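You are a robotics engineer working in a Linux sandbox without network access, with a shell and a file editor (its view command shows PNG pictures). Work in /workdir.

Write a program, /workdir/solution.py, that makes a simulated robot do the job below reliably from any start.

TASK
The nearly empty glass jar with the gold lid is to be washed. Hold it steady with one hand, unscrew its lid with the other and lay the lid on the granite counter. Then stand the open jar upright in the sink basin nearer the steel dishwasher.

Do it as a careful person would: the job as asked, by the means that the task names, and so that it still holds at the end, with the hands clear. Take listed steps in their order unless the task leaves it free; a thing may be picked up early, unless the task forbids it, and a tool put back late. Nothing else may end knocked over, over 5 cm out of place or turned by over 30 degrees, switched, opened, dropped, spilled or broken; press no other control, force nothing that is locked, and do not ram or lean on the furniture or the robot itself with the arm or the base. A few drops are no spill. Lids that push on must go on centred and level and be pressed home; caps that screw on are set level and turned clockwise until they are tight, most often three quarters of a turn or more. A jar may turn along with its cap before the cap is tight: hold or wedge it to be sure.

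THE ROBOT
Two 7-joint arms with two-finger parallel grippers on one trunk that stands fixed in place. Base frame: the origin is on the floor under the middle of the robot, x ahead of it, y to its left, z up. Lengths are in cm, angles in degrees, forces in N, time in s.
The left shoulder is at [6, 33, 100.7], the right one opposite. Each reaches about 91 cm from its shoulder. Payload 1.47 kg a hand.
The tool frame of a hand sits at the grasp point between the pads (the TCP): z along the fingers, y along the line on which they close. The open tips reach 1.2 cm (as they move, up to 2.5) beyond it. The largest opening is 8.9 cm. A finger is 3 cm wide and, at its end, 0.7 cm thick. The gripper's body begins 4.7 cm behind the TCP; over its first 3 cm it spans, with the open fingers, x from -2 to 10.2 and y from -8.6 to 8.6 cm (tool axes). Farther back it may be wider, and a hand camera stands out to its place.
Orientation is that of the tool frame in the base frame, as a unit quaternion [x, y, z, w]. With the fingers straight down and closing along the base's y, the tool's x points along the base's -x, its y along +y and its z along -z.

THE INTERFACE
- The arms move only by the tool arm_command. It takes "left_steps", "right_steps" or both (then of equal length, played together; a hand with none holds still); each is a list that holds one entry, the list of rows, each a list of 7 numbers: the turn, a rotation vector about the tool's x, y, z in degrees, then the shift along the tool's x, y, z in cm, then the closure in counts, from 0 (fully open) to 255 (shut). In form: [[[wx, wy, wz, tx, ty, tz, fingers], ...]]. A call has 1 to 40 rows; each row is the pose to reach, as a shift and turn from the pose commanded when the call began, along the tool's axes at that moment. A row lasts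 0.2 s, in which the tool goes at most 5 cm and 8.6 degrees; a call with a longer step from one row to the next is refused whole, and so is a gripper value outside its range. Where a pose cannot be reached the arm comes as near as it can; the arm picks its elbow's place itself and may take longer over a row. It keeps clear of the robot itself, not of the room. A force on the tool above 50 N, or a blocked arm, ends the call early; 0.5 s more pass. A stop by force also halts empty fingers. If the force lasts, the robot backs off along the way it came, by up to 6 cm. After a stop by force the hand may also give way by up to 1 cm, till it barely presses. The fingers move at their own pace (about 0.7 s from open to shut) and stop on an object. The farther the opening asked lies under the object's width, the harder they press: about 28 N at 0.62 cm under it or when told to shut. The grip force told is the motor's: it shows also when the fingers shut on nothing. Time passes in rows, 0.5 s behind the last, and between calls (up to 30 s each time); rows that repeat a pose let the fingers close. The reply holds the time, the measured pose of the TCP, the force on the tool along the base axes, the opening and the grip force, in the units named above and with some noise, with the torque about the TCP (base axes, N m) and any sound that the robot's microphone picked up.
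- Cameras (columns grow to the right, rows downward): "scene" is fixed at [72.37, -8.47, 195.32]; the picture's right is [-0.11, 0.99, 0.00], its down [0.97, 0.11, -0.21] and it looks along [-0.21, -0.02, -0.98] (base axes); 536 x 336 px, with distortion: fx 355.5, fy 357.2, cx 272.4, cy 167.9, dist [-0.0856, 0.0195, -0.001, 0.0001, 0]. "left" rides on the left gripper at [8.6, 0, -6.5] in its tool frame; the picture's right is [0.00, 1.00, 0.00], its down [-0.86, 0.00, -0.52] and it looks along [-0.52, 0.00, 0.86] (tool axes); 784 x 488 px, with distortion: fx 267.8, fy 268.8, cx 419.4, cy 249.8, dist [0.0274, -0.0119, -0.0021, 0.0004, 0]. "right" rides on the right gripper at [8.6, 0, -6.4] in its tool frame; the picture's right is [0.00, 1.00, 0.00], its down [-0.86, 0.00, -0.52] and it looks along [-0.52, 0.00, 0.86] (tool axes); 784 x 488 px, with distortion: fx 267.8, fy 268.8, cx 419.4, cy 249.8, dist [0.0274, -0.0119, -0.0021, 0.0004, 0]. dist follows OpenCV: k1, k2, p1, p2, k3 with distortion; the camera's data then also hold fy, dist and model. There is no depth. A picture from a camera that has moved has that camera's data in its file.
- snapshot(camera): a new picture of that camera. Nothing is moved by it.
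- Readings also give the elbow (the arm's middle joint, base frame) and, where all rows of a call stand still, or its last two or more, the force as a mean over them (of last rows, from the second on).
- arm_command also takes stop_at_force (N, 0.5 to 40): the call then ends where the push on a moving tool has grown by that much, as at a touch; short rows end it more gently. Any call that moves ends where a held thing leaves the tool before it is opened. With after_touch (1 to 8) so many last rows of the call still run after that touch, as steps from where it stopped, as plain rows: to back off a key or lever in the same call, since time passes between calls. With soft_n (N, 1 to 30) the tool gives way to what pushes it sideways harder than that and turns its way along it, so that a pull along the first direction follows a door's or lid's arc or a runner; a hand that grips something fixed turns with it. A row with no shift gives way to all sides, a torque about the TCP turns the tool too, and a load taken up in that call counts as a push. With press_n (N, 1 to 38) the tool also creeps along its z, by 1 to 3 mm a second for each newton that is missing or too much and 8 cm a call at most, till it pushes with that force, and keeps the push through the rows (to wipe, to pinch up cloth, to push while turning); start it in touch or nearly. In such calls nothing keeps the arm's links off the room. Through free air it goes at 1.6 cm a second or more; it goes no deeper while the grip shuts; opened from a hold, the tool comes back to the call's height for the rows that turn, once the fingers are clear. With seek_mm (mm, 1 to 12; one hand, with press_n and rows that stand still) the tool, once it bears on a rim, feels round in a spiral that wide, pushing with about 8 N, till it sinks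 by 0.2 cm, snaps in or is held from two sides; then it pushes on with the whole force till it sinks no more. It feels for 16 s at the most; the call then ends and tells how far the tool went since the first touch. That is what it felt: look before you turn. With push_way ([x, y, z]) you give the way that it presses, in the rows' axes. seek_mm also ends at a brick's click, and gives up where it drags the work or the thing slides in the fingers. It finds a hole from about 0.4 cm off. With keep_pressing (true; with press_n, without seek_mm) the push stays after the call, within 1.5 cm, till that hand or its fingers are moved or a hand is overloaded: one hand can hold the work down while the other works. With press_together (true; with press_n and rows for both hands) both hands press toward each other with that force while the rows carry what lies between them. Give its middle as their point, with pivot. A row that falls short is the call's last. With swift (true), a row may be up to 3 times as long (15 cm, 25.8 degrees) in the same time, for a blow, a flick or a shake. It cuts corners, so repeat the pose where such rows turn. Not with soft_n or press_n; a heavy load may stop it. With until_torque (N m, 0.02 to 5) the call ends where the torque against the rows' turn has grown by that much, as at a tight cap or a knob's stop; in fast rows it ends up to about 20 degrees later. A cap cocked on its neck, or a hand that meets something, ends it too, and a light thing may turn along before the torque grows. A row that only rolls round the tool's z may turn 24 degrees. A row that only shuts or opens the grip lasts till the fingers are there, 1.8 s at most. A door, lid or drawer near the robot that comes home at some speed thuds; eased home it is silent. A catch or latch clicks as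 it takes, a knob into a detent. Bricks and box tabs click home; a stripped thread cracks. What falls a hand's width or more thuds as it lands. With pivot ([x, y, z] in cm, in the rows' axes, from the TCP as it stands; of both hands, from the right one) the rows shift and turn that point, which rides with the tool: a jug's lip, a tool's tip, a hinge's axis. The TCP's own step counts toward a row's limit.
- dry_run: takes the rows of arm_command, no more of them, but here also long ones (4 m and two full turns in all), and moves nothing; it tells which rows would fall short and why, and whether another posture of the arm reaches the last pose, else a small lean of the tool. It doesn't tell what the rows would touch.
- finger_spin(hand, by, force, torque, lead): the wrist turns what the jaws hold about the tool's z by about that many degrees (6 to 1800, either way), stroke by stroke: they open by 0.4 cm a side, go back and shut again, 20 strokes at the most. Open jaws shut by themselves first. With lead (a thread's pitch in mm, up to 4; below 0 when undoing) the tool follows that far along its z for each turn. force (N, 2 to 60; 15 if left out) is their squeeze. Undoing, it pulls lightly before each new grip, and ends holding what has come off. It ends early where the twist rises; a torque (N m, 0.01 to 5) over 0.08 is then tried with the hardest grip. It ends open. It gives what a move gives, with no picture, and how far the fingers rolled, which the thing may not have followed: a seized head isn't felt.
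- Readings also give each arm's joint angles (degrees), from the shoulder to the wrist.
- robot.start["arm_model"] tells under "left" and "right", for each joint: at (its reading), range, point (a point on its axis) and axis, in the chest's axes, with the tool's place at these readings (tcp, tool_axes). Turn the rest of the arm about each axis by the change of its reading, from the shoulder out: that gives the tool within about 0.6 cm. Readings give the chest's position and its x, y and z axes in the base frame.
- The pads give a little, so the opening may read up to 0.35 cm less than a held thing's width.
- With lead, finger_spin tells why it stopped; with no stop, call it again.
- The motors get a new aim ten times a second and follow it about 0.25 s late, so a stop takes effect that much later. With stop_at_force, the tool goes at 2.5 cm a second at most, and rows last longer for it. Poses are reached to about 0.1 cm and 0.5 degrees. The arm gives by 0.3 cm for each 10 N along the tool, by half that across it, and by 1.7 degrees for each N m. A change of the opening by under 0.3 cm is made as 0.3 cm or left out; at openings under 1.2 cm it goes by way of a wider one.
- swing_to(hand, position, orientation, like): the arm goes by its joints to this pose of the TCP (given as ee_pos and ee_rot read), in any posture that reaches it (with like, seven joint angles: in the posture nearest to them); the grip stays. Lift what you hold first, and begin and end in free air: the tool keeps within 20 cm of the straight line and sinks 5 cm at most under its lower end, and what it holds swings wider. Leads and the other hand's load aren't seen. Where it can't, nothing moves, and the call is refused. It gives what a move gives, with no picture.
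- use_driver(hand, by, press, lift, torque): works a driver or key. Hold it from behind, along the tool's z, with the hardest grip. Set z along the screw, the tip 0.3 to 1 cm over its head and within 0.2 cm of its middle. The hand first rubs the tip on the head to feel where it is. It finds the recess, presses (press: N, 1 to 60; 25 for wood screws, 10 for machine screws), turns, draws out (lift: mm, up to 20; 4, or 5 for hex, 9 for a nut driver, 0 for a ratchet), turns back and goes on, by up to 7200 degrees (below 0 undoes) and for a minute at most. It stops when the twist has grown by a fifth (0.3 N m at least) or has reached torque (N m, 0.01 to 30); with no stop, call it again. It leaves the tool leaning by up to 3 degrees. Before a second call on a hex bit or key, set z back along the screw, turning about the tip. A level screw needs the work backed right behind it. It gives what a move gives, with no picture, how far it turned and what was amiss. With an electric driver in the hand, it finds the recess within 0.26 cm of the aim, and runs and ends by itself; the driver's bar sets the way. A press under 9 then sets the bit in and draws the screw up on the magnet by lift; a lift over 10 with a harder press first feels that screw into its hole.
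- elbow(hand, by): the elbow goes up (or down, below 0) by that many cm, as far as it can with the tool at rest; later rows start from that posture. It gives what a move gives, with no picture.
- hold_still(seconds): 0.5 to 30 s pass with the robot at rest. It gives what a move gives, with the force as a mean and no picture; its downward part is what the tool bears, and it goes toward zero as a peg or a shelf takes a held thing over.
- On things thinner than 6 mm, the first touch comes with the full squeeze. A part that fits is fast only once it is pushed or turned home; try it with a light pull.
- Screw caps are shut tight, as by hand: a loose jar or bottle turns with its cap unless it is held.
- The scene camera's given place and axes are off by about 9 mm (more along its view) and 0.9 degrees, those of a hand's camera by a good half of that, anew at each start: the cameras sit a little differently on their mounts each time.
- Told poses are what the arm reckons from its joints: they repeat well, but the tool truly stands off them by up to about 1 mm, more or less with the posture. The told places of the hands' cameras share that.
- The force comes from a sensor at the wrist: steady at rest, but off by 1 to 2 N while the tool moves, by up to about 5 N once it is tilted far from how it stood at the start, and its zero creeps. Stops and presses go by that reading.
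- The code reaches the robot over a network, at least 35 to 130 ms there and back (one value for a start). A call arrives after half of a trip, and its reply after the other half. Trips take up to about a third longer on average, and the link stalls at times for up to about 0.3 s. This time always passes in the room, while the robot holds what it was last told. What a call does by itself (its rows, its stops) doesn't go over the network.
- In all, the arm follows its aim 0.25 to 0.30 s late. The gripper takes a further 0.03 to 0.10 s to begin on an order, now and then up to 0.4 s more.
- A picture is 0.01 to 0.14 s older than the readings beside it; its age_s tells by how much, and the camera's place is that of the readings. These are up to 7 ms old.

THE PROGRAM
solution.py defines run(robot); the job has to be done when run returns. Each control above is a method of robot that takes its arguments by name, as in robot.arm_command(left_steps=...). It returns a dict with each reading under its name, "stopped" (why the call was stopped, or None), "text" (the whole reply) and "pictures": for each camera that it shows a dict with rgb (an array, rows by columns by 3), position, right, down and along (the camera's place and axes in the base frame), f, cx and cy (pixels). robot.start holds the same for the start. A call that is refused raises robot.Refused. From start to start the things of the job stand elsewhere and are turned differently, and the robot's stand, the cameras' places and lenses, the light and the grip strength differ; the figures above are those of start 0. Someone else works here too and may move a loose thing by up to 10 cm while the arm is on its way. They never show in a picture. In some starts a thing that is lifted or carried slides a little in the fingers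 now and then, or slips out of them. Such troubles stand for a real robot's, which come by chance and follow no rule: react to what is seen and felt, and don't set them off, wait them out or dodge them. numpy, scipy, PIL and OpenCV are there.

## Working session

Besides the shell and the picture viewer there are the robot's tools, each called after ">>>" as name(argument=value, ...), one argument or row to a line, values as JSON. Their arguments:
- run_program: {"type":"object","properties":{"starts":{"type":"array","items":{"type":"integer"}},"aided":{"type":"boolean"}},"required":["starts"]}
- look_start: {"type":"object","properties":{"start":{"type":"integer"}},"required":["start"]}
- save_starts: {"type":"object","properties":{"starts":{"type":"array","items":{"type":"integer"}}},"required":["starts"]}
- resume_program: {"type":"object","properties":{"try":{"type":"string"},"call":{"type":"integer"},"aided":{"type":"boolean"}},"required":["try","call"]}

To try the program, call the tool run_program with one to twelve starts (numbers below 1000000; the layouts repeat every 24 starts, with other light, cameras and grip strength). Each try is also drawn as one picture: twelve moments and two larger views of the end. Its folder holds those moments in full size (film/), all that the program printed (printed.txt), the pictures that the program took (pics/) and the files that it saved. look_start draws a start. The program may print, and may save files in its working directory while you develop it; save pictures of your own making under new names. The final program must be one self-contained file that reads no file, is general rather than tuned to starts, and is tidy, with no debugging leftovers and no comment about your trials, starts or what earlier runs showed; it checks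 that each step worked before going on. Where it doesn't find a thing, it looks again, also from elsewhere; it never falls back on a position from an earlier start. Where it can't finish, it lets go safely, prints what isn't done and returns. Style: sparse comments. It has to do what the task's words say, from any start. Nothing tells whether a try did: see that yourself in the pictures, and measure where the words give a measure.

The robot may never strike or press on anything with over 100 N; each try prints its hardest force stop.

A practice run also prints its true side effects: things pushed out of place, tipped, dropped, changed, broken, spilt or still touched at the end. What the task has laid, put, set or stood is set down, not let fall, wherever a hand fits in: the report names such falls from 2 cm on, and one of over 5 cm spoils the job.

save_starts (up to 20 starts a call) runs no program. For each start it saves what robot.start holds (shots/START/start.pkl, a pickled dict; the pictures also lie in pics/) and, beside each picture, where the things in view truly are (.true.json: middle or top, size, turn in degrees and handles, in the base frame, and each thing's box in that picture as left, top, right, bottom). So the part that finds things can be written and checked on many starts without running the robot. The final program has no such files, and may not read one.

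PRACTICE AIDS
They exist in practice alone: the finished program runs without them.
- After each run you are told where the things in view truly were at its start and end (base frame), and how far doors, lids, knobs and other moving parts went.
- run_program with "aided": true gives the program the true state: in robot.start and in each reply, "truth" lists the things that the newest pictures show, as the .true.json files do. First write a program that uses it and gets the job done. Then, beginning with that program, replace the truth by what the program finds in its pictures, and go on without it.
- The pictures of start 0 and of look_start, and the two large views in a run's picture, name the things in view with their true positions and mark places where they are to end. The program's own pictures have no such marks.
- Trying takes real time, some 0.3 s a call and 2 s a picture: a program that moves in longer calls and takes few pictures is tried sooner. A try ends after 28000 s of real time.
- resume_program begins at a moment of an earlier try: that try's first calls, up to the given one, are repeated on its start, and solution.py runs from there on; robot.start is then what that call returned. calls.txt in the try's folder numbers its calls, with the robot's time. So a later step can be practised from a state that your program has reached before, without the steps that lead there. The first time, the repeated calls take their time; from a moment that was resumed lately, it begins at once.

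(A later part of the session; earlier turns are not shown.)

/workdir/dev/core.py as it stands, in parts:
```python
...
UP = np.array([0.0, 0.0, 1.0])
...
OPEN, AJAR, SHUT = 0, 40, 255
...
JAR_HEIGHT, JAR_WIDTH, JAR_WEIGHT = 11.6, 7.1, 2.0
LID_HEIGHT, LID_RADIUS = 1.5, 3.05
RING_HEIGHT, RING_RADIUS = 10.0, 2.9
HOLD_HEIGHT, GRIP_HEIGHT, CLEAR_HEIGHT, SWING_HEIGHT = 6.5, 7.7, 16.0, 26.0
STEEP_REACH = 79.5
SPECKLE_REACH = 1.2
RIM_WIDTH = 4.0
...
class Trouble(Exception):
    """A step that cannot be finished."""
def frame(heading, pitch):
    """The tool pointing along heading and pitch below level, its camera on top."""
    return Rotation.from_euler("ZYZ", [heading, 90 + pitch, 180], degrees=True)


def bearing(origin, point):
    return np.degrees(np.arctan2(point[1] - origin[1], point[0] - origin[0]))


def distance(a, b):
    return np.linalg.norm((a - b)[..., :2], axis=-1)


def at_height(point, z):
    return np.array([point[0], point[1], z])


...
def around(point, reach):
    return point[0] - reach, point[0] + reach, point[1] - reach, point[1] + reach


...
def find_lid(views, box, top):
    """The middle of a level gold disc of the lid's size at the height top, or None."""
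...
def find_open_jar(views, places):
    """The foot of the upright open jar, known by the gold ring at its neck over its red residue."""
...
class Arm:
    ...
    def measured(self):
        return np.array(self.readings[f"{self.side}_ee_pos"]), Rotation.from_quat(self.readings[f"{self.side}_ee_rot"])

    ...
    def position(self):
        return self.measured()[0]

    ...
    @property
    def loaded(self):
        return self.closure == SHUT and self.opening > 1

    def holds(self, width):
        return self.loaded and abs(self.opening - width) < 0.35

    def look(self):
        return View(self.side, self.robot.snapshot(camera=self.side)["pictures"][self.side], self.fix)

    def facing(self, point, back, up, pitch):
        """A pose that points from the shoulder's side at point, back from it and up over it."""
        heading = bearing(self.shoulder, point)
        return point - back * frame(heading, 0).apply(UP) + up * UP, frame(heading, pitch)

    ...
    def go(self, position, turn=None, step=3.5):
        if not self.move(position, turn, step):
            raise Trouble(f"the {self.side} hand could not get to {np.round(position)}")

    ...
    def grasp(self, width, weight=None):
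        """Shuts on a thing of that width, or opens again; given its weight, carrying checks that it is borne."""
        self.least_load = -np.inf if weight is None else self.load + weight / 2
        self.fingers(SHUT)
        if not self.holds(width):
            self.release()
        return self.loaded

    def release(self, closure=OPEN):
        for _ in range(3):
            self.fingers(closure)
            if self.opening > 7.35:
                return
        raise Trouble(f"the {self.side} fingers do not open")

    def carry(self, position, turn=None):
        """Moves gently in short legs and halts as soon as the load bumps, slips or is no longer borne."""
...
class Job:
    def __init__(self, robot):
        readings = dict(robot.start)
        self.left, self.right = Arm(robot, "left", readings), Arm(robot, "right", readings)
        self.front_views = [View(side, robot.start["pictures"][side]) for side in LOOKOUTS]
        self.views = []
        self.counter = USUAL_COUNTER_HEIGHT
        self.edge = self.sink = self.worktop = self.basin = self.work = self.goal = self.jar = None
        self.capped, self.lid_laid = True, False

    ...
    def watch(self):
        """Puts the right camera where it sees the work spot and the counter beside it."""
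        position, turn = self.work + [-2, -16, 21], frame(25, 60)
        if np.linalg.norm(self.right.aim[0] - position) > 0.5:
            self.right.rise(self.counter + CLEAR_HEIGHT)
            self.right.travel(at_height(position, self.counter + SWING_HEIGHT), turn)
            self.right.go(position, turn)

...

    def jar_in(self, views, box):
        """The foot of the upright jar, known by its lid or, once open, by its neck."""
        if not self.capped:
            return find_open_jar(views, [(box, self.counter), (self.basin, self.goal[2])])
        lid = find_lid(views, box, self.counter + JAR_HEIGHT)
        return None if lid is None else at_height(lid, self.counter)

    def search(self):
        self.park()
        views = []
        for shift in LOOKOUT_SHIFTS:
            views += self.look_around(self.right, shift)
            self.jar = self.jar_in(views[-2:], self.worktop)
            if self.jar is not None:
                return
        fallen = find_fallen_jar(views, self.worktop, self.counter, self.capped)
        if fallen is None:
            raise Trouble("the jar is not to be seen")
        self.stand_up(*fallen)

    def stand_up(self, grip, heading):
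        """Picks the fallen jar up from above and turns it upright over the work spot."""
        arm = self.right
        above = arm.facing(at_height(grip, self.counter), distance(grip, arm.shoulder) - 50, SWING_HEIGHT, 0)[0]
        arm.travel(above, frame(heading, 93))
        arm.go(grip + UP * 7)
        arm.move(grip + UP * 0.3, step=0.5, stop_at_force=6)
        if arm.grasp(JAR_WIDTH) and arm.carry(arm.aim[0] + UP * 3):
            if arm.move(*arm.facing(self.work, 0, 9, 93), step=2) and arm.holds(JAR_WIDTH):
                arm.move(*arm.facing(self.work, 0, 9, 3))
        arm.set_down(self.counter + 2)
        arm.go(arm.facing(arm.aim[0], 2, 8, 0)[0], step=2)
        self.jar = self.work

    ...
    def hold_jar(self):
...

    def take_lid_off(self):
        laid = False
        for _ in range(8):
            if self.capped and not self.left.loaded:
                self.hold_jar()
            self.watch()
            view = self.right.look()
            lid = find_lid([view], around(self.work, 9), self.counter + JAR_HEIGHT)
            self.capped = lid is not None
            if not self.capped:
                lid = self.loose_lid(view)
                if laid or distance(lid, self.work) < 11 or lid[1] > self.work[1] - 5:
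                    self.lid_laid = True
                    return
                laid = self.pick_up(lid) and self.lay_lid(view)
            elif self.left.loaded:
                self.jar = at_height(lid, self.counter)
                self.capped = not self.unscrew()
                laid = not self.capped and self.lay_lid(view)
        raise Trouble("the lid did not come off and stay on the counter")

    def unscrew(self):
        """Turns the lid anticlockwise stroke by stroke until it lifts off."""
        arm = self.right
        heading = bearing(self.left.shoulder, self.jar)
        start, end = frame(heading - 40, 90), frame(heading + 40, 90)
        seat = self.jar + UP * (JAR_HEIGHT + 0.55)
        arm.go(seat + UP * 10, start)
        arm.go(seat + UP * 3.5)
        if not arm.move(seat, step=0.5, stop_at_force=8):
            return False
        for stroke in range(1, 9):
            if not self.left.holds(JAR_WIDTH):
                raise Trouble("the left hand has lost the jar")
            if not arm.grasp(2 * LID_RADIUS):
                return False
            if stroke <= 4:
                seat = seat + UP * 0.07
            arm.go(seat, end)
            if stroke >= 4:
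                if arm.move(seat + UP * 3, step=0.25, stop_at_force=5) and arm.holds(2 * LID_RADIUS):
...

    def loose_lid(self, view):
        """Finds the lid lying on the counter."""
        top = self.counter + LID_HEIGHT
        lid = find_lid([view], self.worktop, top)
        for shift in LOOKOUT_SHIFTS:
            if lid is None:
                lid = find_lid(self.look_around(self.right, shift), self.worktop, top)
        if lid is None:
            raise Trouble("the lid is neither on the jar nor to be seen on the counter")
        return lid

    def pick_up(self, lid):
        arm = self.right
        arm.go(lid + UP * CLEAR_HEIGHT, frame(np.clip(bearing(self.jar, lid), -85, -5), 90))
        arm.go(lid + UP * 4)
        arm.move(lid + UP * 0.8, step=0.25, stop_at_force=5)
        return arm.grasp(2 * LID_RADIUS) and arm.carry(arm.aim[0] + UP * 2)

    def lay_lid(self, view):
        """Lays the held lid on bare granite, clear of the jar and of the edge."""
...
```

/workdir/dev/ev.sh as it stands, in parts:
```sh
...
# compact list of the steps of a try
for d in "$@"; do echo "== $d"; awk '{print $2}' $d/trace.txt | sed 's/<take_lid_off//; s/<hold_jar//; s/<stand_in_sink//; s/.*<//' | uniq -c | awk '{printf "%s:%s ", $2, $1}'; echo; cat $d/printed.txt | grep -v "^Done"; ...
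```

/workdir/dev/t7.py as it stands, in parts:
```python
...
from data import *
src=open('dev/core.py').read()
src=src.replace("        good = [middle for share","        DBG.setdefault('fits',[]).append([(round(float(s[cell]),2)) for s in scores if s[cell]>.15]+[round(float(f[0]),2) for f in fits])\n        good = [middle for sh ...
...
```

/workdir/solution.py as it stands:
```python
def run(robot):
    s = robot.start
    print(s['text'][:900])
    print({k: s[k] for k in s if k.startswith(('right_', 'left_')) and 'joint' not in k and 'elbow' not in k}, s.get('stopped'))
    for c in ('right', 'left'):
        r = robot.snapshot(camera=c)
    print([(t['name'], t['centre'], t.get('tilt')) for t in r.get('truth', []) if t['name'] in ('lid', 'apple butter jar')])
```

```bash
cd /workdir && cp dev/core.py dev/core_v4.py && python3 - <<'EOF'
p='dev/core.py';s=open(p).read()
def rep(a,b):
    global s
    assert s.count(a)==1,a
    s=s.replace(a,b)
def between(a,b,new):
    global s
    i=s.index(a);j=s.index(b,i)
    s=s[:i]+new+s[j:]
rep("STEEP_REACH = 79.5\n","THREAD_STROKES, RISE_PER_STROKE = 4, 0.07\nSTEEP_REACH = 79.5\n")
rep("self.capped, self.lid_laid = True, False","self.strokes, self.lid_laid = 0, False")
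between("    def jar_in(self","    def search(self",'''    def jar_in(self, views, box):
        """The foot of the upright jar, known by its lid or, once that has been turned, by its open neck."""
        lid = None if self.lid_laid else find_lid(views, box, self.counter + JAR_HEIGHT)
        if lid is not None:
            return at_height(lid, self.counter)
        return find_open_jar(views, [(box, self.counter), (self.basin, self.goal[2])]) if self.strokes else None

''')
rep("self.worktop, self.counter, self.capped)","self.worktop, self.counter, not self.lid_laid)")
rep("""        if arm.grasp(JAR_WIDTH) and arm.carry(arm.aim[0] + UP * 3):
            if arm.move(*arm.facing(self.work, 0, 9, 93), step=2) and arm.holds(JAR_WIDTH):
""","""        if not arm.grasp(JAR_WIDTH):
            raise Trouble("the fallen jar could not be gripped")
        if arm.carry(arm.aim[0] + UP * 3):
            if arm.move(*arm.facing(self.work, 0, 9, 93), step=2) and arm.holds(JAR_WIDTH):
""")
between("    def take_lid_off(self","    def loose_lid(self",'''    def take_lid_off(self):
        laid = False
        for _ in range(8):
            if not self.left.loaded:
                self.hold_jar()
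            self.watch()
            view = self.right.look()
            lid = find_lid([view], around(self.work, 9), self.counter + JAR_HEIGHT)
            if lid is not None:
                self.jar = at_height(lid, self.counter)
                laid = self.unscrew() and self.lay_lid(view)
                continue
            lid = self.loose_lid(view)
            if laid or distance(lid, self.work) < 11 or lid[1] > self.work[1] - 5:
                self.lid_laid = True
                return
            laid = self.pick_up(lid) and self.lay_lid(view)
        raise Trouble("the lid did not come off and stay on the counter")

    @property
    def seat(self):
        """Where the right hand grips the lid, which rises on its thread."""
        return self.jar + UP * (JAR_HEIGHT + 0.55 + RISE_PER_STROKE * min(self.strokes, THREAD_STROKES))

    def unscrew(self):
        """Turns the lid anticlockwise stroke by stroke until it lifts off."""
        arm = self.right
        heading = bearing(self.left.shoulder, self.jar)
        start, end = frame(heading - 40, 90), frame(heading + 40, 90)
        arm.go(self.seat + UP * 10, start)
        arm.go(self.seat + UP * 3.5)
        if not arm.move(self.seat, step=0.5, stop_at_force=8):
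            return False
        for _ in range(8):
            if not self.left.holds(JAR_WIDTH):
                raise Trouble("the left hand has lost the jar")
            if not arm.grasp(2 * LID_RADIUS):
                return False
            self.strokes += 1
            arm.go(self.seat, end)
            if self.strokes >= THREAD_STROKES:
                if self.pull_lid():
                    return True
                if not arm.holds(2 * LID_RADIUS):
                    break
                arm.move(self.seat, step=0.25, stop_at_force=8)
            arm.release(AJAR)
            arm.go(self.seat, start)
        arm.release()
        return False

    def pull_lid(self):
        """Pulls lightly for as long as the lid comes, since a side load letting go also stops the hand."""
        arm, last = self.right, self.seat[2]
        while not arm.move(self.seat + UP * 3, step=0.25, stop_at_force=5):
            if arm.position[2] < last + 0.6:
                return False
            last = arm.position[2]
        return arm.holds(2 * LID_RADIUS)

''')
open(p,'w').write(s)
EOF
grep -n "capped" dev/core.py
cat > dev/res1.py <<'EOF'

def run(robot):
    readings = dict(robot.start); job = Job.__new__(Job)
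    job.right = arm = Arm(robot, 'right', readings); arm.closure = SHUT; job.strokes = 4
    job.jar = arm.position - UP * (JAR_HEIGHT + 0.83)
    print('before', arm.position, readings['right_force'])
    _m = Arm.move
    def move(a, *p, **k):
        r = _m(a, *p, **k); print(r, a.position, readings['right_force'], a.opening, (readings['stopped'] or '')[:40]); return r
    Arm.move = move
    print('off:', job.pull_lid())
EOF
cat dev/core.py dev/res1.py > solution.py
```

```text
319:def find_fallen_jar(views, box, counter, capped):
333:    neck, gap = (JAR_HEIGHT - LID_HEIGHT / 2, 1.7) if capped else (RING_HEIGHT, 0.6)
```

>>> resume_program(
  try="025_start1031",
  call=54,
  aided=true,
)

```text
start 1031: the program ran to its end; ended at 99 s after 1 calls; force stops 0; side effects: apple butter jar is still touched; apple butter jar/cap is still touched; picture: runs/028_start1031/film.png
truly, at the start (base frame, cm): apple butter jar middle [73.6, -25.2, 97.1], turned 0.0 degrees; disposer sink top [81.7, 17.5, 74.5], turned 0.0 degrees; dishwasher cycle button middle [51.4, -65.5, 82.9], slid to -0.0 (shut 0.0, open 0.2); dishwasher start button middle [51.4, -71.0, 82.9], slid to -0.0 (shut 0.0, open 0.2)
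truly, at the end (base frame, cm): apple butter jar middle [58.8, -14.8, 97.2], turned 9.0 degrees; disposer sink top [81.7, 17.5, 74.5], turned 0.0 degrees; lid middle [58.5, -15.2, 105.7], turned -29.0 degrees
truly, parts that move: dishwasher cycle button slides from 0 (shut) to 2 (open) mm: -0 at the start, -0 to -0 on the way, -0 at the end; dishwasher start button slides from 0 (shut) to 2 (open) mm: -0 at the start, -0 to -0 on the way, -0 at the end
before [ 58.95 -14.97 103.7 ] [2.7, 2.8, 0.4]
True [ 58.96 -15.16 106.6 ] [-0.2, 0.7, 0.1] 6.01 
off: True
```

```bash
cd /workdir && cat > dev/fault3.py <<'EOF'

# staged: pulls on a threaded lid with a touchy stop; then the lid let go over the neck or beside it
_pull, _move, _map = Job.pull_lid, Arm.move, Job.map_kitchen
S = dict(pulls=0, touchy=False)
def map_kitchen(job):
    ok = _map(job)
    if ok:
        S['rng'] = np.random.default_rng(int(job.counter * 1e5)); S['mode'] = MODES[S['rng'].integers(len(MODES))]; print('mode', S['mode'])
    return ok
def move(arm, *a, **k):
    if S['touchy'] and k.get('stop_at_force') == 5: k['stop_at_force'] = 2.5
    return _move(arm, *a, **k)
_release = Arm.release
def pull_lid(job):
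    arm, rng = job.right, S['rng']
    S['touchy'] = S['mode'] == 'touchy'
    off = _pull(job); S['touchy'] = False
    if not off: return False
    S['pulls'] += 1
    if S['pulls'] > 1 or S['mode'] == 'touchy': return True
    a = rng.uniform(0, 6.28)
    if S['mode'] == 'askew':
        d = rng.uniform(0, 1.0) * np.array([np.cos(a), np.sin(a), 0]) + UP * rng.uniform(-1.5, 0)
        print('askew', d.round(1)); arm.move(arm.aim[0] + d, step=0.5); arm.release(); return False
    d = np.array([rng.uniform(0, 5), -rng.uniform(7, 13), 0]); print('beside', d.round(1))
    arm.move(arm.aim[0] + d, step=1); arm.move(arm.aim[0] - UP * 6, step=1); arm.release(); raise Trouble('staged')
_grasp_go = Arm.go
def go(arm, *a, **k):
    _grasp_go(arm, *a, **k)
    job = S.get('job')
    if job and S['mode'] == 'touchy' and arm is job.right and arm.loaded and 0 < job.strokes < 4 and abs(arm.aim[0][2] - job.seat[2]) < 0.2 and not S.get('busy'):
        S['busy'] = True; off = _pull(job); print('early pull', job.strokes, off, round(arm.position[2] - job.seat[2], 2), arm.readings['right_force'])
        arm.move(job.seat, step=0.25, stop_at_force=8); S['busy'] = False
_unscrew = Job.unscrew
def unscrew(job):
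    S['job'] = job
    return _unscrew(job)
Job.pull_lid, Arm.move, Job.map_kitchen, Arm.go, Job.unscrew = pull_lid, move, map_kitchen, go, unscrew
EOF
(cat dev/core.py dev/fault3.py; echo "MODES = ['touchy']"; cat dev/wrap.py) > solution.py
```

```text
(no output)
```

>>> run_program(
  starts=[1031,7,2,14],
  aided=true,
)

```text
start 1031: the program ran to its end; ended at 182 s after 101 calls; force stops 0; side effects: none; picture: runs/029_start1031/film.png
truly, at the start (base frame, cm): apple butter jar middle [73.6, -25.2, 97.1], turned 0.0 degrees; disposer sink top [81.7, 17.5, 74.5], turned 0.0 degrees; dishwasher cycle button middle [51.4, -65.5, 82.9], slid to -0.0 (shut 0.0, open 0.2); dishwasher start button middle [51.4, -71.0, 82.9], slid to -0.0 (shut 0.0, open 0.2)
truly, at the end (base frame, cm): apple butter jar middle [75.3, 9.2, 80.1], turned 32.0 degrees; disposer sink top [81.7, 17.5, 74.5], turned 0.0 degrees; lid middle [64.9, -29.0, 92.2], turned -29.0 degrees; yellow rag middle [72.4, 37.4, 91.5], its own corners [[64.3, 34.6, 88.4], [79.8, 34.4, 88.1], [80.4, 40.3, 89.6], [64.8, 40.6, 89.4]], 47% lying open; loofah scrubber middle [84.0, 37.6, 93.8]; squeezed lemon half middle [104.7, -1.8, 94.3], turned -50.0 degrees; hand soap bottle middle [109.0, 5.5, 100.4], turned -62.0 degrees; faucet spout middle [102.4, 36.5, 100.8], turned to 33.0 degrees (shut -45.0, open 45.0); paper towel roll middle [110.3, -14.2, 106.7], turned 0.0 degrees
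truly, parts that move: dishwasher cycle button slides from 0 (shut) to 2 (open) mm: -0 at the start, -0 to -0 on the way, -0 at the end; dishwasher start button slides from 0 (shut) to 2 (open) mm: -0 at the start, -0 to -0 on the way, -0 at the end; faucet spout turns from -45 (shut) to 45 (open) degrees: 33 at the start, 33 to 33 on the way, 33 at the end; disposer plate turns from 0 (shut) to 360 (open) degrees: 0 at the start, 0 to 0 on the way, 0 at the end
mode touchy
early pull 1 False 0.12 [0.8, 0.5, -1.2]
early pull 2 False 0.6 [-1.4, 0.7, -0.4]
early pull 3 False 0.54 [-1.5, 0.3, 0.1]
Done: the lid lies on the counter and the open jar stands in the basin.

start 7: the program ran to its end; ended at 168 s after 100 calls; force stops 0; side effects: none; picture: runs/029_start7/film.png
truly, at the start (base frame, cm): apple butter jar middle [60.7, -21.9, 97.1], turned 42.0 degrees; disposer sink top [81.7, 17.5, 74.5], turned 0.0 degrees; lid middle [60.7, -21.9, 102.4], turned 42.0 degrees
truly, at the end (base frame, cm): apple butter jar middle [75.6, 9.3, 80.1], turned 72.0 degrees; disposer sink top [81.7, 17.5, 74.5], turned 0.0 degrees; lid middle [64.3, -29.4, 92.2], turned 8.0 degrees; yellow rag middle [72.4, 37.4, 91.5], its own corners [[64.3, 34.6, 88.4], [79.8, 34.4, 88.1], [80.4, 40.3, 89.6], [64.8, 40.6, 89.4]], 47% lying open; loofah scrubber middle [84.0, 37.6, 93.8]; faucet spout middle [102.4, 36.5, 100.8], turned to 33.0 degrees (shut -45.0, open 45.0); faucet lever middle [103.3, 37.5, 106.3], turned to -0.0 degrees (shut 0.0, open 28.0)
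truly, parts that move: disposer plate turns from 0 (shut) to 360 (open) degrees: 0 at the start, 0 to 0 on the way, 0 at the end; faucet spout turns from -45 (shut) to 45 (open) degrees: 33 at the start, 33 to 33 on the way, 33 at the end; faucet lever turns from 0 (shut) to 28 (open) degrees: -0 at the start, -0 to -0 on the way, -0 at the end
mode touchy
early pull 1 False 0.18 [-0.2, 0.3, -1.6]
early pull 2 False 0.38 [-1.4, -0.6, -1.5]
early pull 3 False 0.43 [-0.6, -0.3, -1.5]
Done: the lid lies on the counter and the open jar stands in the basin.

start 2: the program ran to its end; ended at 191 s after 113 calls; force stops 0; side effects: none; picture: runs/029_start2/film.png
truly, at the start (base frame, cm): apple butter jar middle [72.5, -35.4, 97.1], turned -46.0 degrees; disposer sink top [81.7, 12.5, 74.5], turned 0.0 degrees
truly, at the end (base frame, cm): apple butter jar middle [75.9, 4.4, 80.1], turned -25.0 degrees; disposer sink top [81.7, 12.5, 74.5], turned 0.0 degrees; lid middle [64.1, -33.4, 92.2], turned -71.0 degrees; yellow rag middle [72.4, 32.4, 91.5], its own corners [[64.3, 29.6, 88.4], [79.8, 29.4, 88.1], [80.4, 35.3, 89.6], [64.8, 35.6, 89.4]], 47% lying open; loofah scrubber middle [84.0, 32.6, 93.8]; faucet spout middle [102.4, 31.5, 100.8], turned to 33.0 degrees (shut -45.0, open 45.0)
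truly, parts that move: disposer plate turns from 0 (shut) to 360 (open) degrees: 0 at the start, 0 to 0 on the way, 0 at the end; faucet spout turns from -45 (shut) to 45 (open) degrees: 33 at the start, 33 to 33 on the way, 33 at the end
mode touchy
early pull 1 False 0.14 [0.9, 0.6, -1.2]
early pull 2 False 0.37 [0.2, 0.0, -2.1]
early pull 3 False 0.46 [-1.1, -1.0, -1.5]
Done: the lid lies on the counter and the open jar stands in the basin.

start 14: the program ran to its end; ended at 193 s after 108 calls; force stops 0; side effects: none; picture: runs/029_start14/film.png
truly, at the start (base frame, cm): apple butter jar middle [74.3, -25.0, 97.1], turned -44.0 degrees; disposer sink top [81.7, 7.5, 74.5], turned 0.0 degrees; lid middle [74.3, -25.0, 102.4], turned -45.0 degrees
truly, at the end (base frame, cm): apple butter jar middle [75.6, -0.6, 80.1], turned -20.0 degrees; disposer sink top [81.7, 7.5, 74.5], turned 0.0 degrees; lid middle [64.0, -38.1, 92.2], turned -82.0 degrees; yellow rag middle [72.4, 27.4, 91.5], its own corners [[64.3, 24.6, 88.4], [79.8, 24.4, 88.1], [80.4, 30.3, 89.6], [64.8, 30.6, 89.4]], 47% lying open; loofah scrubber middle [84.0, 27.6, 93.8]; faucet spout middle [102.4, 26.5, 100.8], turned to 33.0 degrees (shut -45.0, open 45.0)
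truly, parts that move: disposer plate turns from 0 (shut) to 360 (open) degrees: 0 at the start, 0 to 0 on the way, 0 at the end; faucet spout turns from -45 (shut) to 45 (open) degrees: 33 at the start, 33 to 33 on the way, 33 at the end
mode touchy
early pull 1 False 0.26 [0.2, 0.0, -1.7]
early pull 2 False 0.43 [-1.3, -0.6, -1.5]
early pull 3 False 0.53 [-1.6, -1.4, -1.2]
Letting go: the left hand could not get to [ 57. -23. 106.].
Done: the lid lies on the counter and the open jar stands in the basin.
```

```bash
cd /workdir && for s in 1031 7 2 14; do echo == $s; grep -n "pull_lid" runs/029_start$s/trace.txt | sed 's/, /,/g; s/ q .*//' | tail -3 | cut -c1-170; done; echo; sed -n '74,92p' runs/029_start14/trace.txt | sed 's/, /,/g' | cut -c1-420; echo; sed -n '80,96p' runs/029_start2/trace.txt | sed 's/, /,/g; s/ q .*//' | cut -c1-220
```

```text
== 1031
49:49 pull_lid<unscrew<unscrew r 81.0 [58.6,-15.1,104.1] F [-1.4,0.7,-0.4] 6.08 j[58.4,-15.1,97.6] l[58.4,-15.2,103.1] TOUCH
55:55 pull_lid<unscrew<unscrew r 92.3 [58.7,-15.0,104.1] F [-1.5,0.3,0.1] 6.04 j[58.7,-15.0,97.9] l[58.7,-15.1,103.4] TOUCH
61:61 pull_lid<pull_lid<unscrew r 105.5 [58.8,-15.0,106.7] F [-0.1,0.4,0.4] 5.95 j[58.6,-15.1,97.9] l[58.8,-15.1,106.4] 
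== 7
47:47 pull_lid<unscrew<unscrew r 69.7 [57.9,-14.9,104.0] F [-1.4,-0.6,-1.5] 6.05 j[57.9,-14.9,97.6] l[58.0,-14.8,103.0] TOUCH
53:53 pull_lid<unscrew<unscrew r 80.3 [57.9,-14.9,104.1] F [-0.6,-0.3,-1.5] 6.07 j[58.0,-14.9,97.9] l[58.0,-14.8,103.4] TOUCH
59:59 pull_lid<pull_lid<unscrew r 92.6 [57.9,-14.8,106.7] F [-0.1,-0.1,0.3] 6.07 j[58.0,-14.9,97.9] l[58.0,-14.8,106.4] 
== 2
51:51 pull_lid<unscrew<unscrew r 77.2 [58.3,-19.8,104.1] F [0.2,0.0,-2.1] 6.08 j[58.2,-19.7,97.6] l[58.2,-19.8,103.0] TOUCH
57:57 pull_lid<unscrew<unscrew r 87.9 [58.2,-19.8,104.2] F [-1.1,-1.0,-1.5] 6.08 j[58.2,-19.7,97.9] l[58.2,-19.8,103.5] TOUCH
63:63 pull_lid<pull_lid<unscrew r 100.0 [58.4,-19.7,106.9] F [0.1,0.2,0.0] 6.11 j[58.2,-19.8,97.9] l[58.5,-19.7,106.4]1 
== 14
49:49 pull_lid<unscrew<unscrew r 77.6 [58.0,-24.2,104.3] F [-1.3,-0.6,-1.5] 6.04 j[58.0,-24.2,97.7] l[58.0,-24.2,103.1] TOUCH
55:55 pull_lid<unscrew<unscrew r 88.8 [58.0,-24.2,104.4] F [-1.6,-1.4,-1.2] 5.97 j[58.1,-24.2,98.2] l[58.1,-24.2,103.7] TOUCH
61:61 pull_lid<pull_lid<unscrew r 101.3 [58.1,-24.1,107.0] F [-0.1,-0.4,-0.3] 6.04 j[58.1,-24.2,98.1] l[58.2,-24.1,106.7]1 

74 travel<watch<take_lid_off r 127.2 [55.9,-40.0,117.5] F [-0.6,-1.7,-0.4] 8.88 j[58.0,-24.2,98.1] l[64.0,-38.1,92.2]  q [-16,-12,0,105,22,65,-46]
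75 watch<take_lid_off r 128.4 [55.9,-40.0,112.5] F [-0.6,-1.9,-0.3] 8.88 j[58.1,-24.2,98.1] l[64.0,-38.1,92.2]  q [-16,-13,0,114,23,58,-49]
76 look<take_lid_off r j[58.1,-24.2,98.1] l[64.0,-38.1,92.2]
77 release<stand_in_sink l 129.7 [57.6,-23.8,99.0] F [1.4,1.9,0.0] 8.88 j[57.8,-24.4,97.1] l[64.0,-38.1,92.2]  q [47,49,1,96,0,-52,-1]
78 stand_in_sink l 131.1 [57.1,-23.1,101.5] F [1.0,1.7,0.2] 8.88 j[57.8,-24.4,97.1] l[64.0,-38.1,92.2]  q [47,40,1,101,1,-41,-1]
79 stand_in_sink l 133.4 [57.5,-23.5,103.5] F [0.7,0.6,0.2] 8.88 j[57.8,-24.4,97.1] l[64.0,-38.1,92.2]  q [49,41,-2,58,2,53,0]
80 look_down<stand_in_sink l 134.6 [56.8,-22.7,106.5] F [0.7,0.5,0.1] 8.88 j[57.8,-24.4,97.1] l[64.0,-38.1,92.2]  q [48,38,-2,58,2,56,0]
81 release<set_down<let_go r 135.5 [55.9,-40.0,112.5] F [-0.6,-1.9,-0.3] 8.88 j[57.8,-24.4,97.1] l[64.0,-38.1,92.2]  q [-16,-13,0,114,23,58,-49]
82 release<set_down<let_go l 136.3 [56.8,-22.7,106.5] F [0.4,0.6,0.0] 8.88 j[57.8,-24.4,97.1] l[64.0,-38.1,92.2]  q [49,38,-2,58,2,56,0]
83 rise<park<let_go l 137.4 [56.8,-22.7,107.5] F [0.4,0.6,0.1] 8.88 j[57.8,-24.4,97.1] l[64.0,-38.1,92.2]  q [48,39,-2,55,2,58,0]
84 travel<park<let_go l 139.8 [41.0,-5.5,118.9] F [0.7,0.8,-0.1] 8.88 j[57.8,-24.4,97.1] l[64.0,-38.1,92.2]  q [48,-12,-1,104,0,60,0]
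85 travel<park<let_go l 142.0 [52.0,17.9,119.0] F [0.4,1.1,0.2] 8.88 j[57.8,-24.4,97.1] l[64.0,-38.1,92.2]  q [21,-30,-1,132,-17,30,21]
86 travel<line_up<look_down l 143.5 [40.9,-5.7,117.6] F [0.9,0.4,-0.4] 8.88 j[57.8,-24.4,97.1] l[64.0,-38.1,92.2]  q [46,-12,1,106,0,58,0]
87 look_down<stand_in_sink l 147.3 [56.7,-22.7,105.5] F [0.3,0.6,-0.3] 8.88 j[57.8,-24.4,97.1] l[64.0,-38.1,92.2]  q [46,38,2,60,-2,54,1]
88 look<look_down<stand_in_sink l j[57.8,-24.4,97.1] l[64.0,-38.1,92.2]
89 take_from_above<stand_in_sink l 148.6 [57.2,-23.7,105.0] F [0.6,0.6,-0.1] 8.88 j[57.8,-24.4,97.1] l[64.0,-38.1,92.2]  q [47,41,2,56,-2,56,1]
90 take_from_above<stand_in_sink l 151.7 [57.5,-24.2,99.2] F [1.2,0.3,0.1] 8.88 j[57.8,-24.4,97.1] l[64.0,-38.1,92.2]  q [47,42,2,63,-2,47,1]
91 grasp<take_from_above<stand_in_sink l 153.6 [57.5,-24.1,99.2] F [1.0,0.7,0.4] 7.13 j[57.7,-24.4,97.2] l[64.0,-38.1,92.2]  q [47,42,2,63,-2,47,1]
92 carry<carry_to_sink<stand_in_sink l 155.3 [57.6,-24.1,101.6] F [0.5,0.4,-2.0] 7.13 j[57.8,-24.4,99.6] l[64.0,-38.1,92.2]  q [47,42,2,59,-2,51,1]

80 stand_in_sink l 128.9 [57.1,-18.9,101.1] F [1.2,0.2,0.6] 8.9 j[58.2,-19.8,97.1] l[64.1,-33.4,92.2] 
81 stand_in_sink l 131.1 [57.5,-19.2,103.1] F [0.4,-0.1,-0.1] 8.9 j[58.2,-19.8,97.1] l[64.1,-33.4,92.2] 
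82 look_down<stand_in_sink l 132.3 [56.8,-18.5,106.1] F [0.2,-0.3,-0.2] 8.9 j[58.2,-19.8,97.1] l[64.1,-33.4,92.2] 
83 look<look_down<stand_in_sink l j[58.2,-19.8,97.1] l[64.1,-33.4,92.2]
84 take_from_above<stand_in_sink l 133.5 [57.5,-19.5,105.6] F [0.4,-0.1,-0.2] 8.9 j[58.2,-19.8,97.1] l[64.1,-33.4,92.2] 
85 take_from_above<stand_in_sink l 136.5 [57.8,-19.8,99.8] F [0.2,-0.1,-0.1] 8.9 j[58.2,-19.8,97.1] l[64.1,-33.4,92.2] 
86 grasp<take_from_above<stand_in_sink l 138.2 [57.8,-19.9,99.8] F [-0.1,0.7,-0.4] 6.91 j[58.0,-20.1,97.2] l[64.1,-33.4,92.2] 
87 carry<carry_to_sink<stand_in_sink l 140.0 [57.8,-19.9,102.3] F [0.2,0.0,-2.5] 6.91 j[58.0,-20.1,99.6] l[64.1,-33.4,92.2] 
88 carry<carry_to_sink<stand_in_sink l 142.4 [60.4,-16.4,102.3] F [0.1,-0.3,-2.3] 6.91 j[60.5,-16.5,99.7] l[64.1,-33.4,92.2] 
89 carry<carry_to_sink<stand_in_sink l 146.5 [62.9,-12.9,103.1] F [-0.2,-0.1,2.7] 5.06 j[64.4,-14.1,97.7]21 l[64.1,-33.4,92.2] the held thing left the tool; the commanded p
90 carry_to_sink<stand_in_sink l 148.3 [62.0,-14.3,103.9] F [-0.6,-0.1,5.0] 3.14 j[64.1,-16.0,97.8]25 l[64.1,-33.4,92.2] TOUCH
91 set_down<carry_to_sink<stand_in_sink l 149.1 [62.1,-14.2,104.2] F [0.1,0.3,2.4] 0.06 j[64.3,-16.2,97.8]28 l[64.1,-33.4,92.2] TOUCH
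92 release<set_down<carry_to_sink l 150.5 [62.0,-14.2,104.0] F [0.3,-0.3,-0.3] 8.83 j[62.0,-14.3,97.2]1 l[64.1,-33.4,92.2] 
93 look_down<stand_in_sink l 151.9 [60.4,-13.0,110.2] F [0.1,-0.3,-0.5] 8.83 j[61.8,-14.3,97.1] l[64.1,-33.4,92.2] 
94 look<look_down<stand_in_sink l j[61.8,-14.3,97.1] l[64.1,-33.4,92.2]
95 take_from_above<stand_in_sink l 153.3 [61.1,-13.8,104.7] F [0.3,-0.3,-0.2] 8.83 j[61.8,-14.3,97.1] l[64.1,-33.4,92.2] 
96 take_from_above<stand_in_sink l 156.3 [61.5,-14.2,99.0] F [0.1,-0.1,0.2] 8.83 j[61.8,-14.3,97.1] l[64.1,-33.4,92.2] 
```

```bash
cd /workdir && python3 - <<'EOF'
p='dev/core.py';s=open(p).read()
def rep(a,b):
    global s
    assert s.count(a)==1,a
    s=s.replace(a,b)
rep("""            if self.opening > 7.35:
                return
""","""            if self.opening > 7.35:
                self.aim = self.measured()
                return
""")
rep("""    def loaded(self):
        return self.closure == SHUT and self.opening > 1
""","""    def loaded(self):
        \"\"\"Whether a thing is gripped or at least hangs in the fingers; one that is only nipped as it stands is not.\"\"\"
        return self.closure == SHUT and self.opening > (1 if self.load > self.least_load else 2 * RING_RADIUS - 0.4)
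""")
open(p,'w').write(s)
EOF
awk 'length>120' dev/core.py; (cat dev/core.py dev/fault3.py; echo "MODES = ['askew','askew','beside']"; cat dev/wrap.py) > solution.py
```

```text
(no output)
```

>>> run_program(
  starts=[1031,0,3,5,9,11,16,20],
  aided=true,
)

```text
start 1031: the program ran to its end; ended at 181 s after 104 calls; force stops 0; side effects: none; picture: runs/030_start1031/film.png
truly, at the start (base frame, cm): apple butter jar middle [73.6, -25.2, 97.1], turned 0.0 degrees; disposer sink top [81.7, 17.5, 74.5], turned 0.0 degrees; dishwasher cycle button middle [51.4, -65.5, 82.9], slid to -0.0 (shut 0.0, open 0.2); dishwasher start button middle [51.4, -71.0, 82.9], slid to -0.0 (shut 0.0, open 0.2)
truly, at the end (base frame, cm): apple butter jar middle [75.5, 9.5, 80.1], turned 31.0 degrees; disposer sink top [81.7, 17.5, 74.5], turned 0.0 degrees; lid middle [59.6, -21.7, 92.2], turned -30.0 degrees; yellow rag middle [72.4, 37.4, 91.5], its own corners [[64.3, 34.6, 88.4], [79.8, 34.4, 88.1], [80.4, 40.3, 89.6], [64.8, 40.6, 89.4]], 47% lying open; loofah scrubber middle [84.0, 37.6, 93.8]; squeezed lemon half middle [104.7, -1.8, 94.3], turned -50.0 degrees; hand soap bottle middle [109.0, 5.5, 100.4], turned -62.0 degrees; faucet spout middle [102.4, 36.5, 100.8], turned to 33.0 degrees (shut -45.0, open 45.0); paper towel roll middle [110.3, -14.2, 106.7], turned 0.0 degrees
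truly, parts that move: dishwasher cycle button slides from 0 (shut) to 2 (open) mm: -0 at the start, -0 to -0 on the way, -0 at the end; dishwasher start button slides from 0 (shut) to 2 (open) mm: -0 at the start, -0 to -0 on the way, -0 at the end; disposer plate turns from 0 (shut) to 360 (open) degrees: 0 at the start, 0 to 0 on the way, 0 at the end; faucet spout turns from -45 (shut) to 45 (open) degrees: 33 at the start, 33 to 33 on the way, 33 at the end
mode beside
beside [ 1.  -7.6  0. ]
Letting go: staged.
Done: the lid lies on the counter and the open jar stands in the basin.

start 0: the program ran to its end; ended at 166 s after 99 calls; force stops 0; side effects: none; picture: runs/030_start0/film.png
truly, at the start (base frame, cm): apple butter jar middle [61.0, -26.4, 97.1], turned 103.0 degrees; disposer sink top [81.7, 7.5, 74.5], turned 0.0 degrees; lid middle [61.0, -26.4, 102.4], turned 103.0 degrees
truly, at the end (base frame, cm): apple butter jar middle [75.7, -0.5, 80.1], turned 129.0 degrees; disposer sink top [81.7, 7.5, 74.5], turned 0.0 degrees; lid middle [62.1, -33.0, 92.2], turned 72.0 degrees; yellow rag middle [72.4, 27.4, 91.5], its own corners [[64.3, 24.6, 88.4], [79.8, 24.4, 88.1], [80.4, 30.3, 89.6], [64.8, 30.6, 89.4]], 47% lying open; loofah scrubber middle [84.0, 27.6, 93.8]; faucet spout middle [102.4, 26.5, 100.8], turned to 33.0 degrees (shut -45.0, open 45.0)
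truly, parts that move: disposer plate turns from 0 (shut) to 360 (open) degrees: 0 at the start, 0 to 0 on the way, 0 at the end; faucet spout turns from -45 (shut) to 45 (open) degrees: 33 at the start, 33 to 33 on the way, 33 at the end
mode beside
beside [ 4.3 -8.8  0. ]
Letting go: staged.
Done: the lid lies on the counter and the open jar stands in the basin.

start 3: the program ran to its end; ended at 198 s after 116 calls; force stops 0; side effects: none; picture: runs/030_start3/film.png
truly, at the start (base frame, cm): apple butter jar middle [69.9, -35.9, 97.1], turned 38.0 degrees; disposer sink top [81.7, 12.5, 74.5], turned 0.0 degrees; lid middle [69.9, -35.9, 102.4], turned 38.0 degrees
truly, at the end (base frame, cm): apple butter jar middle [76.1, 4.4, 80.1], turned 83.0 degrees; disposer sink top [81.7, 12.5, 74.5], turned 0.0 degrees; lid middle [63.2, -29.0, 92.2], turned 18.0 degrees; yellow rag middle [72.4, 32.4, 91.5], its own corners [[64.3, 29.6, 88.4], [79.8, 29.4, 88.1], [80.4, 35.3, 89.6], [64.8, 35.6, 89.4]], 47% lying open; loofah scrubber middle [84.0, 32.6, 93.8]; squeezed lemon half middle [104.7, -6.8, 94.3], turned -50.0 degrees; faucet spout middle [102.4, 31.5, 100.8], turned to 33.0 degrees (shut -45.0, open 45.0); paper towel roll middle [110.3, -19.2, 106.7], turned 0.0 degrees
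truly, parts that move: disposer plate turns from 0 (shut) to 360 (open) degrees: 0 at the start, 0 to 0 on the way, 0 at the end; faucet spout turns from -45 (shut) to 45 (open) degrees: 33 at the start, 33 to 33 on the way, 33 at the end
mode beside
beside [ 4.8 -9.   0. ]
Letting go: staged.
Done: the lid lies on the counter and the open jar stands in the basin.

start 5: the program ran to its end; ended at 243 s after 137 calls; force stops 0; side effects: none; picture: runs/030_start5/film.png
truly, at the start (base frame, cm): apple butter jar middle [65.4, -27.8, 97.1], turned -168.0 degrees; disposer sink top [81.7, 17.5, 74.5], turned 0.0 degrees
truly, at the end (base frame, cm): apple butter jar middle [75.9, 9.5, 80.1], turned -124.0 degrees; disposer sink top [81.7, 17.5, 74.5], turned 0.0 degrees; lid middle [64.6, -28.4, 92.2], turned 179.0 degrees; yellow rag middle [72.4, 37.4, 91.5], its own corners [[64.3, 34.6, 88.4], [79.8, 34.4, 88.1], [80.4, 40.3, 89.6], [64.8, 40.6, 89.4]], 47% lying open; loofah scrubber middle [84.0, 37.6, 93.8]; faucet spout middle [102.4, 36.5, 100.8], turned to 33.0 degrees (shut -45.0, open 45.0); faucet lever middle [103.3, 37.5, 106.3], turned to -0.0 degrees (shut 0.0, open 28.0)
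truly, parts that move: disposer plate turns from 0 (shut) to 360 (open) degrees: 0 at the start, 0 to 0 on the way, 0 at the end; faucet spout turns from -45 (shut) to 45 (open) degrees: 33 at the start, 33 to 33 on the way, 33 at the end; faucet lever turns from 0 (shut) to 28 (open) degrees: -0 at the start, -0 to -0 on the way, -0 at the end
mode askew
askew [ 0.3  0.3 -1.3]
Done: the lid lies on the counter and the open jar stands in the basin.

start 9: the program ran to its end; ended at 192 s after 109 calls; force stops 0; side effects: none; picture: runs/030_start9/film.png
truly, at the start (base frame, cm): apple butter jar middle [70.6, -20.9, 97.1], turned -27.0 degrees; disposer sink top [81.7, 12.5, 74.5], turned 0.0 degrees; lid middle [70.6, -20.9, 102.4], turned -27.0 degrees
truly, at the end (base frame, cm): apple butter jar middle [75.7, 4.5, 80.1], turned 5.0 degrees; disposer sink top [81.7, 12.5, 74.5], turned 0.0 degrees; lid middle [62.4, -33.5, 92.2], turned -51.0 degrees; yellow rag middle [72.4, 32.4, 91.5], its own corners [[64.3, 29.6, 88.4], [79.8, 29.4, 88.1], [80.4, 35.3, 89.6], [64.8, 35.6, 89.4]], 47% lying open; loofah scrubber middle [84.0, 32.6, 93.8]; faucet spout middle [102.4, 31.5, 100.8], turned to 33.0 degrees (shut -45.0, open 45.0); faucet lever middle [103.3, 32.5, 106.3], turned to -0.0 degrees (shut 0.0, open 28.0)
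truly, parts that move: disposer plate turns from 0 (shut) to 360 (open) degrees: 0 at the start, 0 to 0 on the way, 0 at the end; faucet spout turns from -45 (shut) to 45 (open) degrees: 33 at the start, 33 to 33 on the way, 33 at the end; faucet lever turns from 0 (shut) to 28 (open) degrees: -0 at the start, -0 to -0 on the way, -0 at the end
mode askew
askew [-0.  -0.1 -0.7]
Done: the lid lies on the counter and the open jar stands in the basin.

start 11: the program ran to its end; ended at 200 s after 118 calls; force stops 0; side effects: apple butter jar/cap on the floor; picture: runs/030_start11/film.png
truly, at the start (base frame, cm): apple butter jar middle [82.5, -14.0, 97.1], turned -159.0 degrees; disposer sink top [81.7, 17.5, 74.5], turned 0.0 degrees
truly, at the end (base frame, cm): apple butter jar middle [75.2, 9.5, 80.1], turned -120.0 degrees; disposer sink top [81.7, 17.5, 74.5], turned 0.0 degrees; yellow rag middle [72.4, 37.4, 91.5], its own corners [[64.3, 34.6, 88.4], [79.8, 34.4, 88.1], [80.4, 40.3, 89.6], [64.8, 40.6, 89.4]], 47% lying open; loofah scrubber middle [84.0, 37.6, 93.8]; squeezed lemon half middle [104.7, -1.8, 94.3], turned -50.0 degrees; hand soap bottle middle [109.0, 5.5, 100.4], turned -62.0 degrees; faucet spout middle [102.4, 36.5, 100.8], turned to 33.0 degrees (shut -45.0, open 45.0); faucet lever middle [103.3, 37.5, 106.3], turned to -0.0 degrees (shut 0.0, open 28.0); paper towel roll middle [110.3, -14.2, 106.7], turned 0.0 degrees
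truly, parts that move: disposer plate turns from 0 (shut) to 360 (open) degrees: 0 at the start, 0 to 0 on the way, 0 at the end; faucet spout turns from -45 (shut) to 45 (open) degrees: 33 at the start, 33 to 33 on the way, 33 at the end; faucet lever turns from 0 (shut) to 28 (open) degrees: -0 at the start, -0 to -0 on the way, -0 at the end
mode askew
askew [-0.1 -0.1 -0.8]
Done: the lid lies on the counter and the open jar stands in the basin.

start 16: the program ran to its end; ended at 172 s after 101 calls; force stops 0; side effects: apple butter jar/cap on the floor; picture: runs/030_start16/film.png
truly, at the start (base frame, cm): apple butter jar middle [71.7, -30.6, 97.1], turned 113.0 degrees; disposer sink top [81.7, 7.5, 74.5], turned 0.0 degrees
truly, at the end (base frame, cm): apple butter jar middle [76.1, -0.6, 80.1], turned 140.0 degrees; disposer sink top [81.7, 7.5, 74.5], turned 0.0 degrees; yellow rag middle [72.4, 27.4, 91.5], its own corners [[64.3, 24.6, 88.4], [79.8, 24.4, 88.1], [80.4, 30.3, 89.6], [64.8, 30.6, 89.4]], 47% lying open; loofah scrubber middle [84.0, 27.6, 93.8]; hand soap pump middle [108.7, -3.9, 110.7], slid to -0.0 (shut 0.0, open 1.3); squeezed lemon half middle [104.7, -11.8, 94.3], turned -50.0 degrees; hand soap bottle middle [109.0, -4.5, 100.4], turned -62.0 degrees; faucet spout middle [102.4, 26.5, 100.8], turned to 33.0 degrees (shut -45.0, open 45.0); faucet lever middle [103.3, 27.5, 106.3], turned to -0.0 degrees (shut 0.0, open 28.0); paper towel roll middle [110.3, -24.2, 106.7], turned 0.0 degrees; dish foam bottle middle [118.2, 0.3, 102.7], turned -50.0 degrees
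truly, parts that move: hand soap pump slides from 0 (shut) to 13 (open) mm: -0 at the start, -0 to -0 on the way, -0 at the end; disposer plate turns from 0 (shut) to 360 (open) degrees: 0 at the start, 0 to 0 on the way, 0 at the end; faucet spout turns from -45 (shut) to 45 (open) degrees: 33 at the start, 33 to 33 on the way, 33 at the end; faucet lever turns from 0 (shut) to 28 (open) degrees: -0 at the start, -0 to -0 on the way, -0 at the end; dish foam pump slides from 0 (shut) to 11 (open) mm: -0 at the start, -0 to -0 on the way, -0 at the end
mode askew
askew [-0.9  0.3 -0.5]
Letting go: the left hand could not get to [ 57. -23. 105.].
Done: the lid lies on the counter and the open jar stands in the basin.

start 20: the program ran to its end; ended at 213 s after 131 calls; force stops 0; side effects: none; picture: runs/030_start20/film.png
truly, at the start (base frame, cm): apple butter jar middle [84.3, -25.9, 97.1], turned -38.0 degrees; disposer sink top [81.7, 17.5, 74.5], turned 0.0 degrees
truly, at the end (base frame, cm): apple butter jar middle [76.1, 9.4, 80.1], turned -4.0 degrees; disposer sink top [81.7, 17.5, 74.5], turned 0.0 degrees; lid middle [60.3, -22.9, 92.2], turned -70.0 degrees; yellow rag middle [72.4, 37.4, 91.5], its own corners [[64.3, 34.6, 88.4], [79.8, 34.4, 88.1], [80.4, 40.3, 89.6], [64.8, 40.6, 89.4]], 47% lying open; loofah scrubber middle [84.0, 37.6, 93.8]; squeezed lemon half middle [104.7, -1.8, 94.3], turned -50.0 degrees; faucet spout middle [102.4, 36.5, 100.8], turned to 33.0 degrees (shut -45.0, open 45.0); paper towel roll middle [110.3, -14.2, 106.7], turned 0.0 degrees
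truly, parts that move: disposer plate turns from 0 (shut) to 360 (open) degrees: 0 at the start, 0 to 0 on the way, 0 at the end; faucet spout turns from -45 (shut) to 45 (open) degrees: 33 at the start, 33 to 33 on the way, 33 at the end
mode beside
beside [ 2.5 -7.3  0. ]
Letting go: staged.
Done: the lid lies on the counter and the open jar stands in the basin.
```

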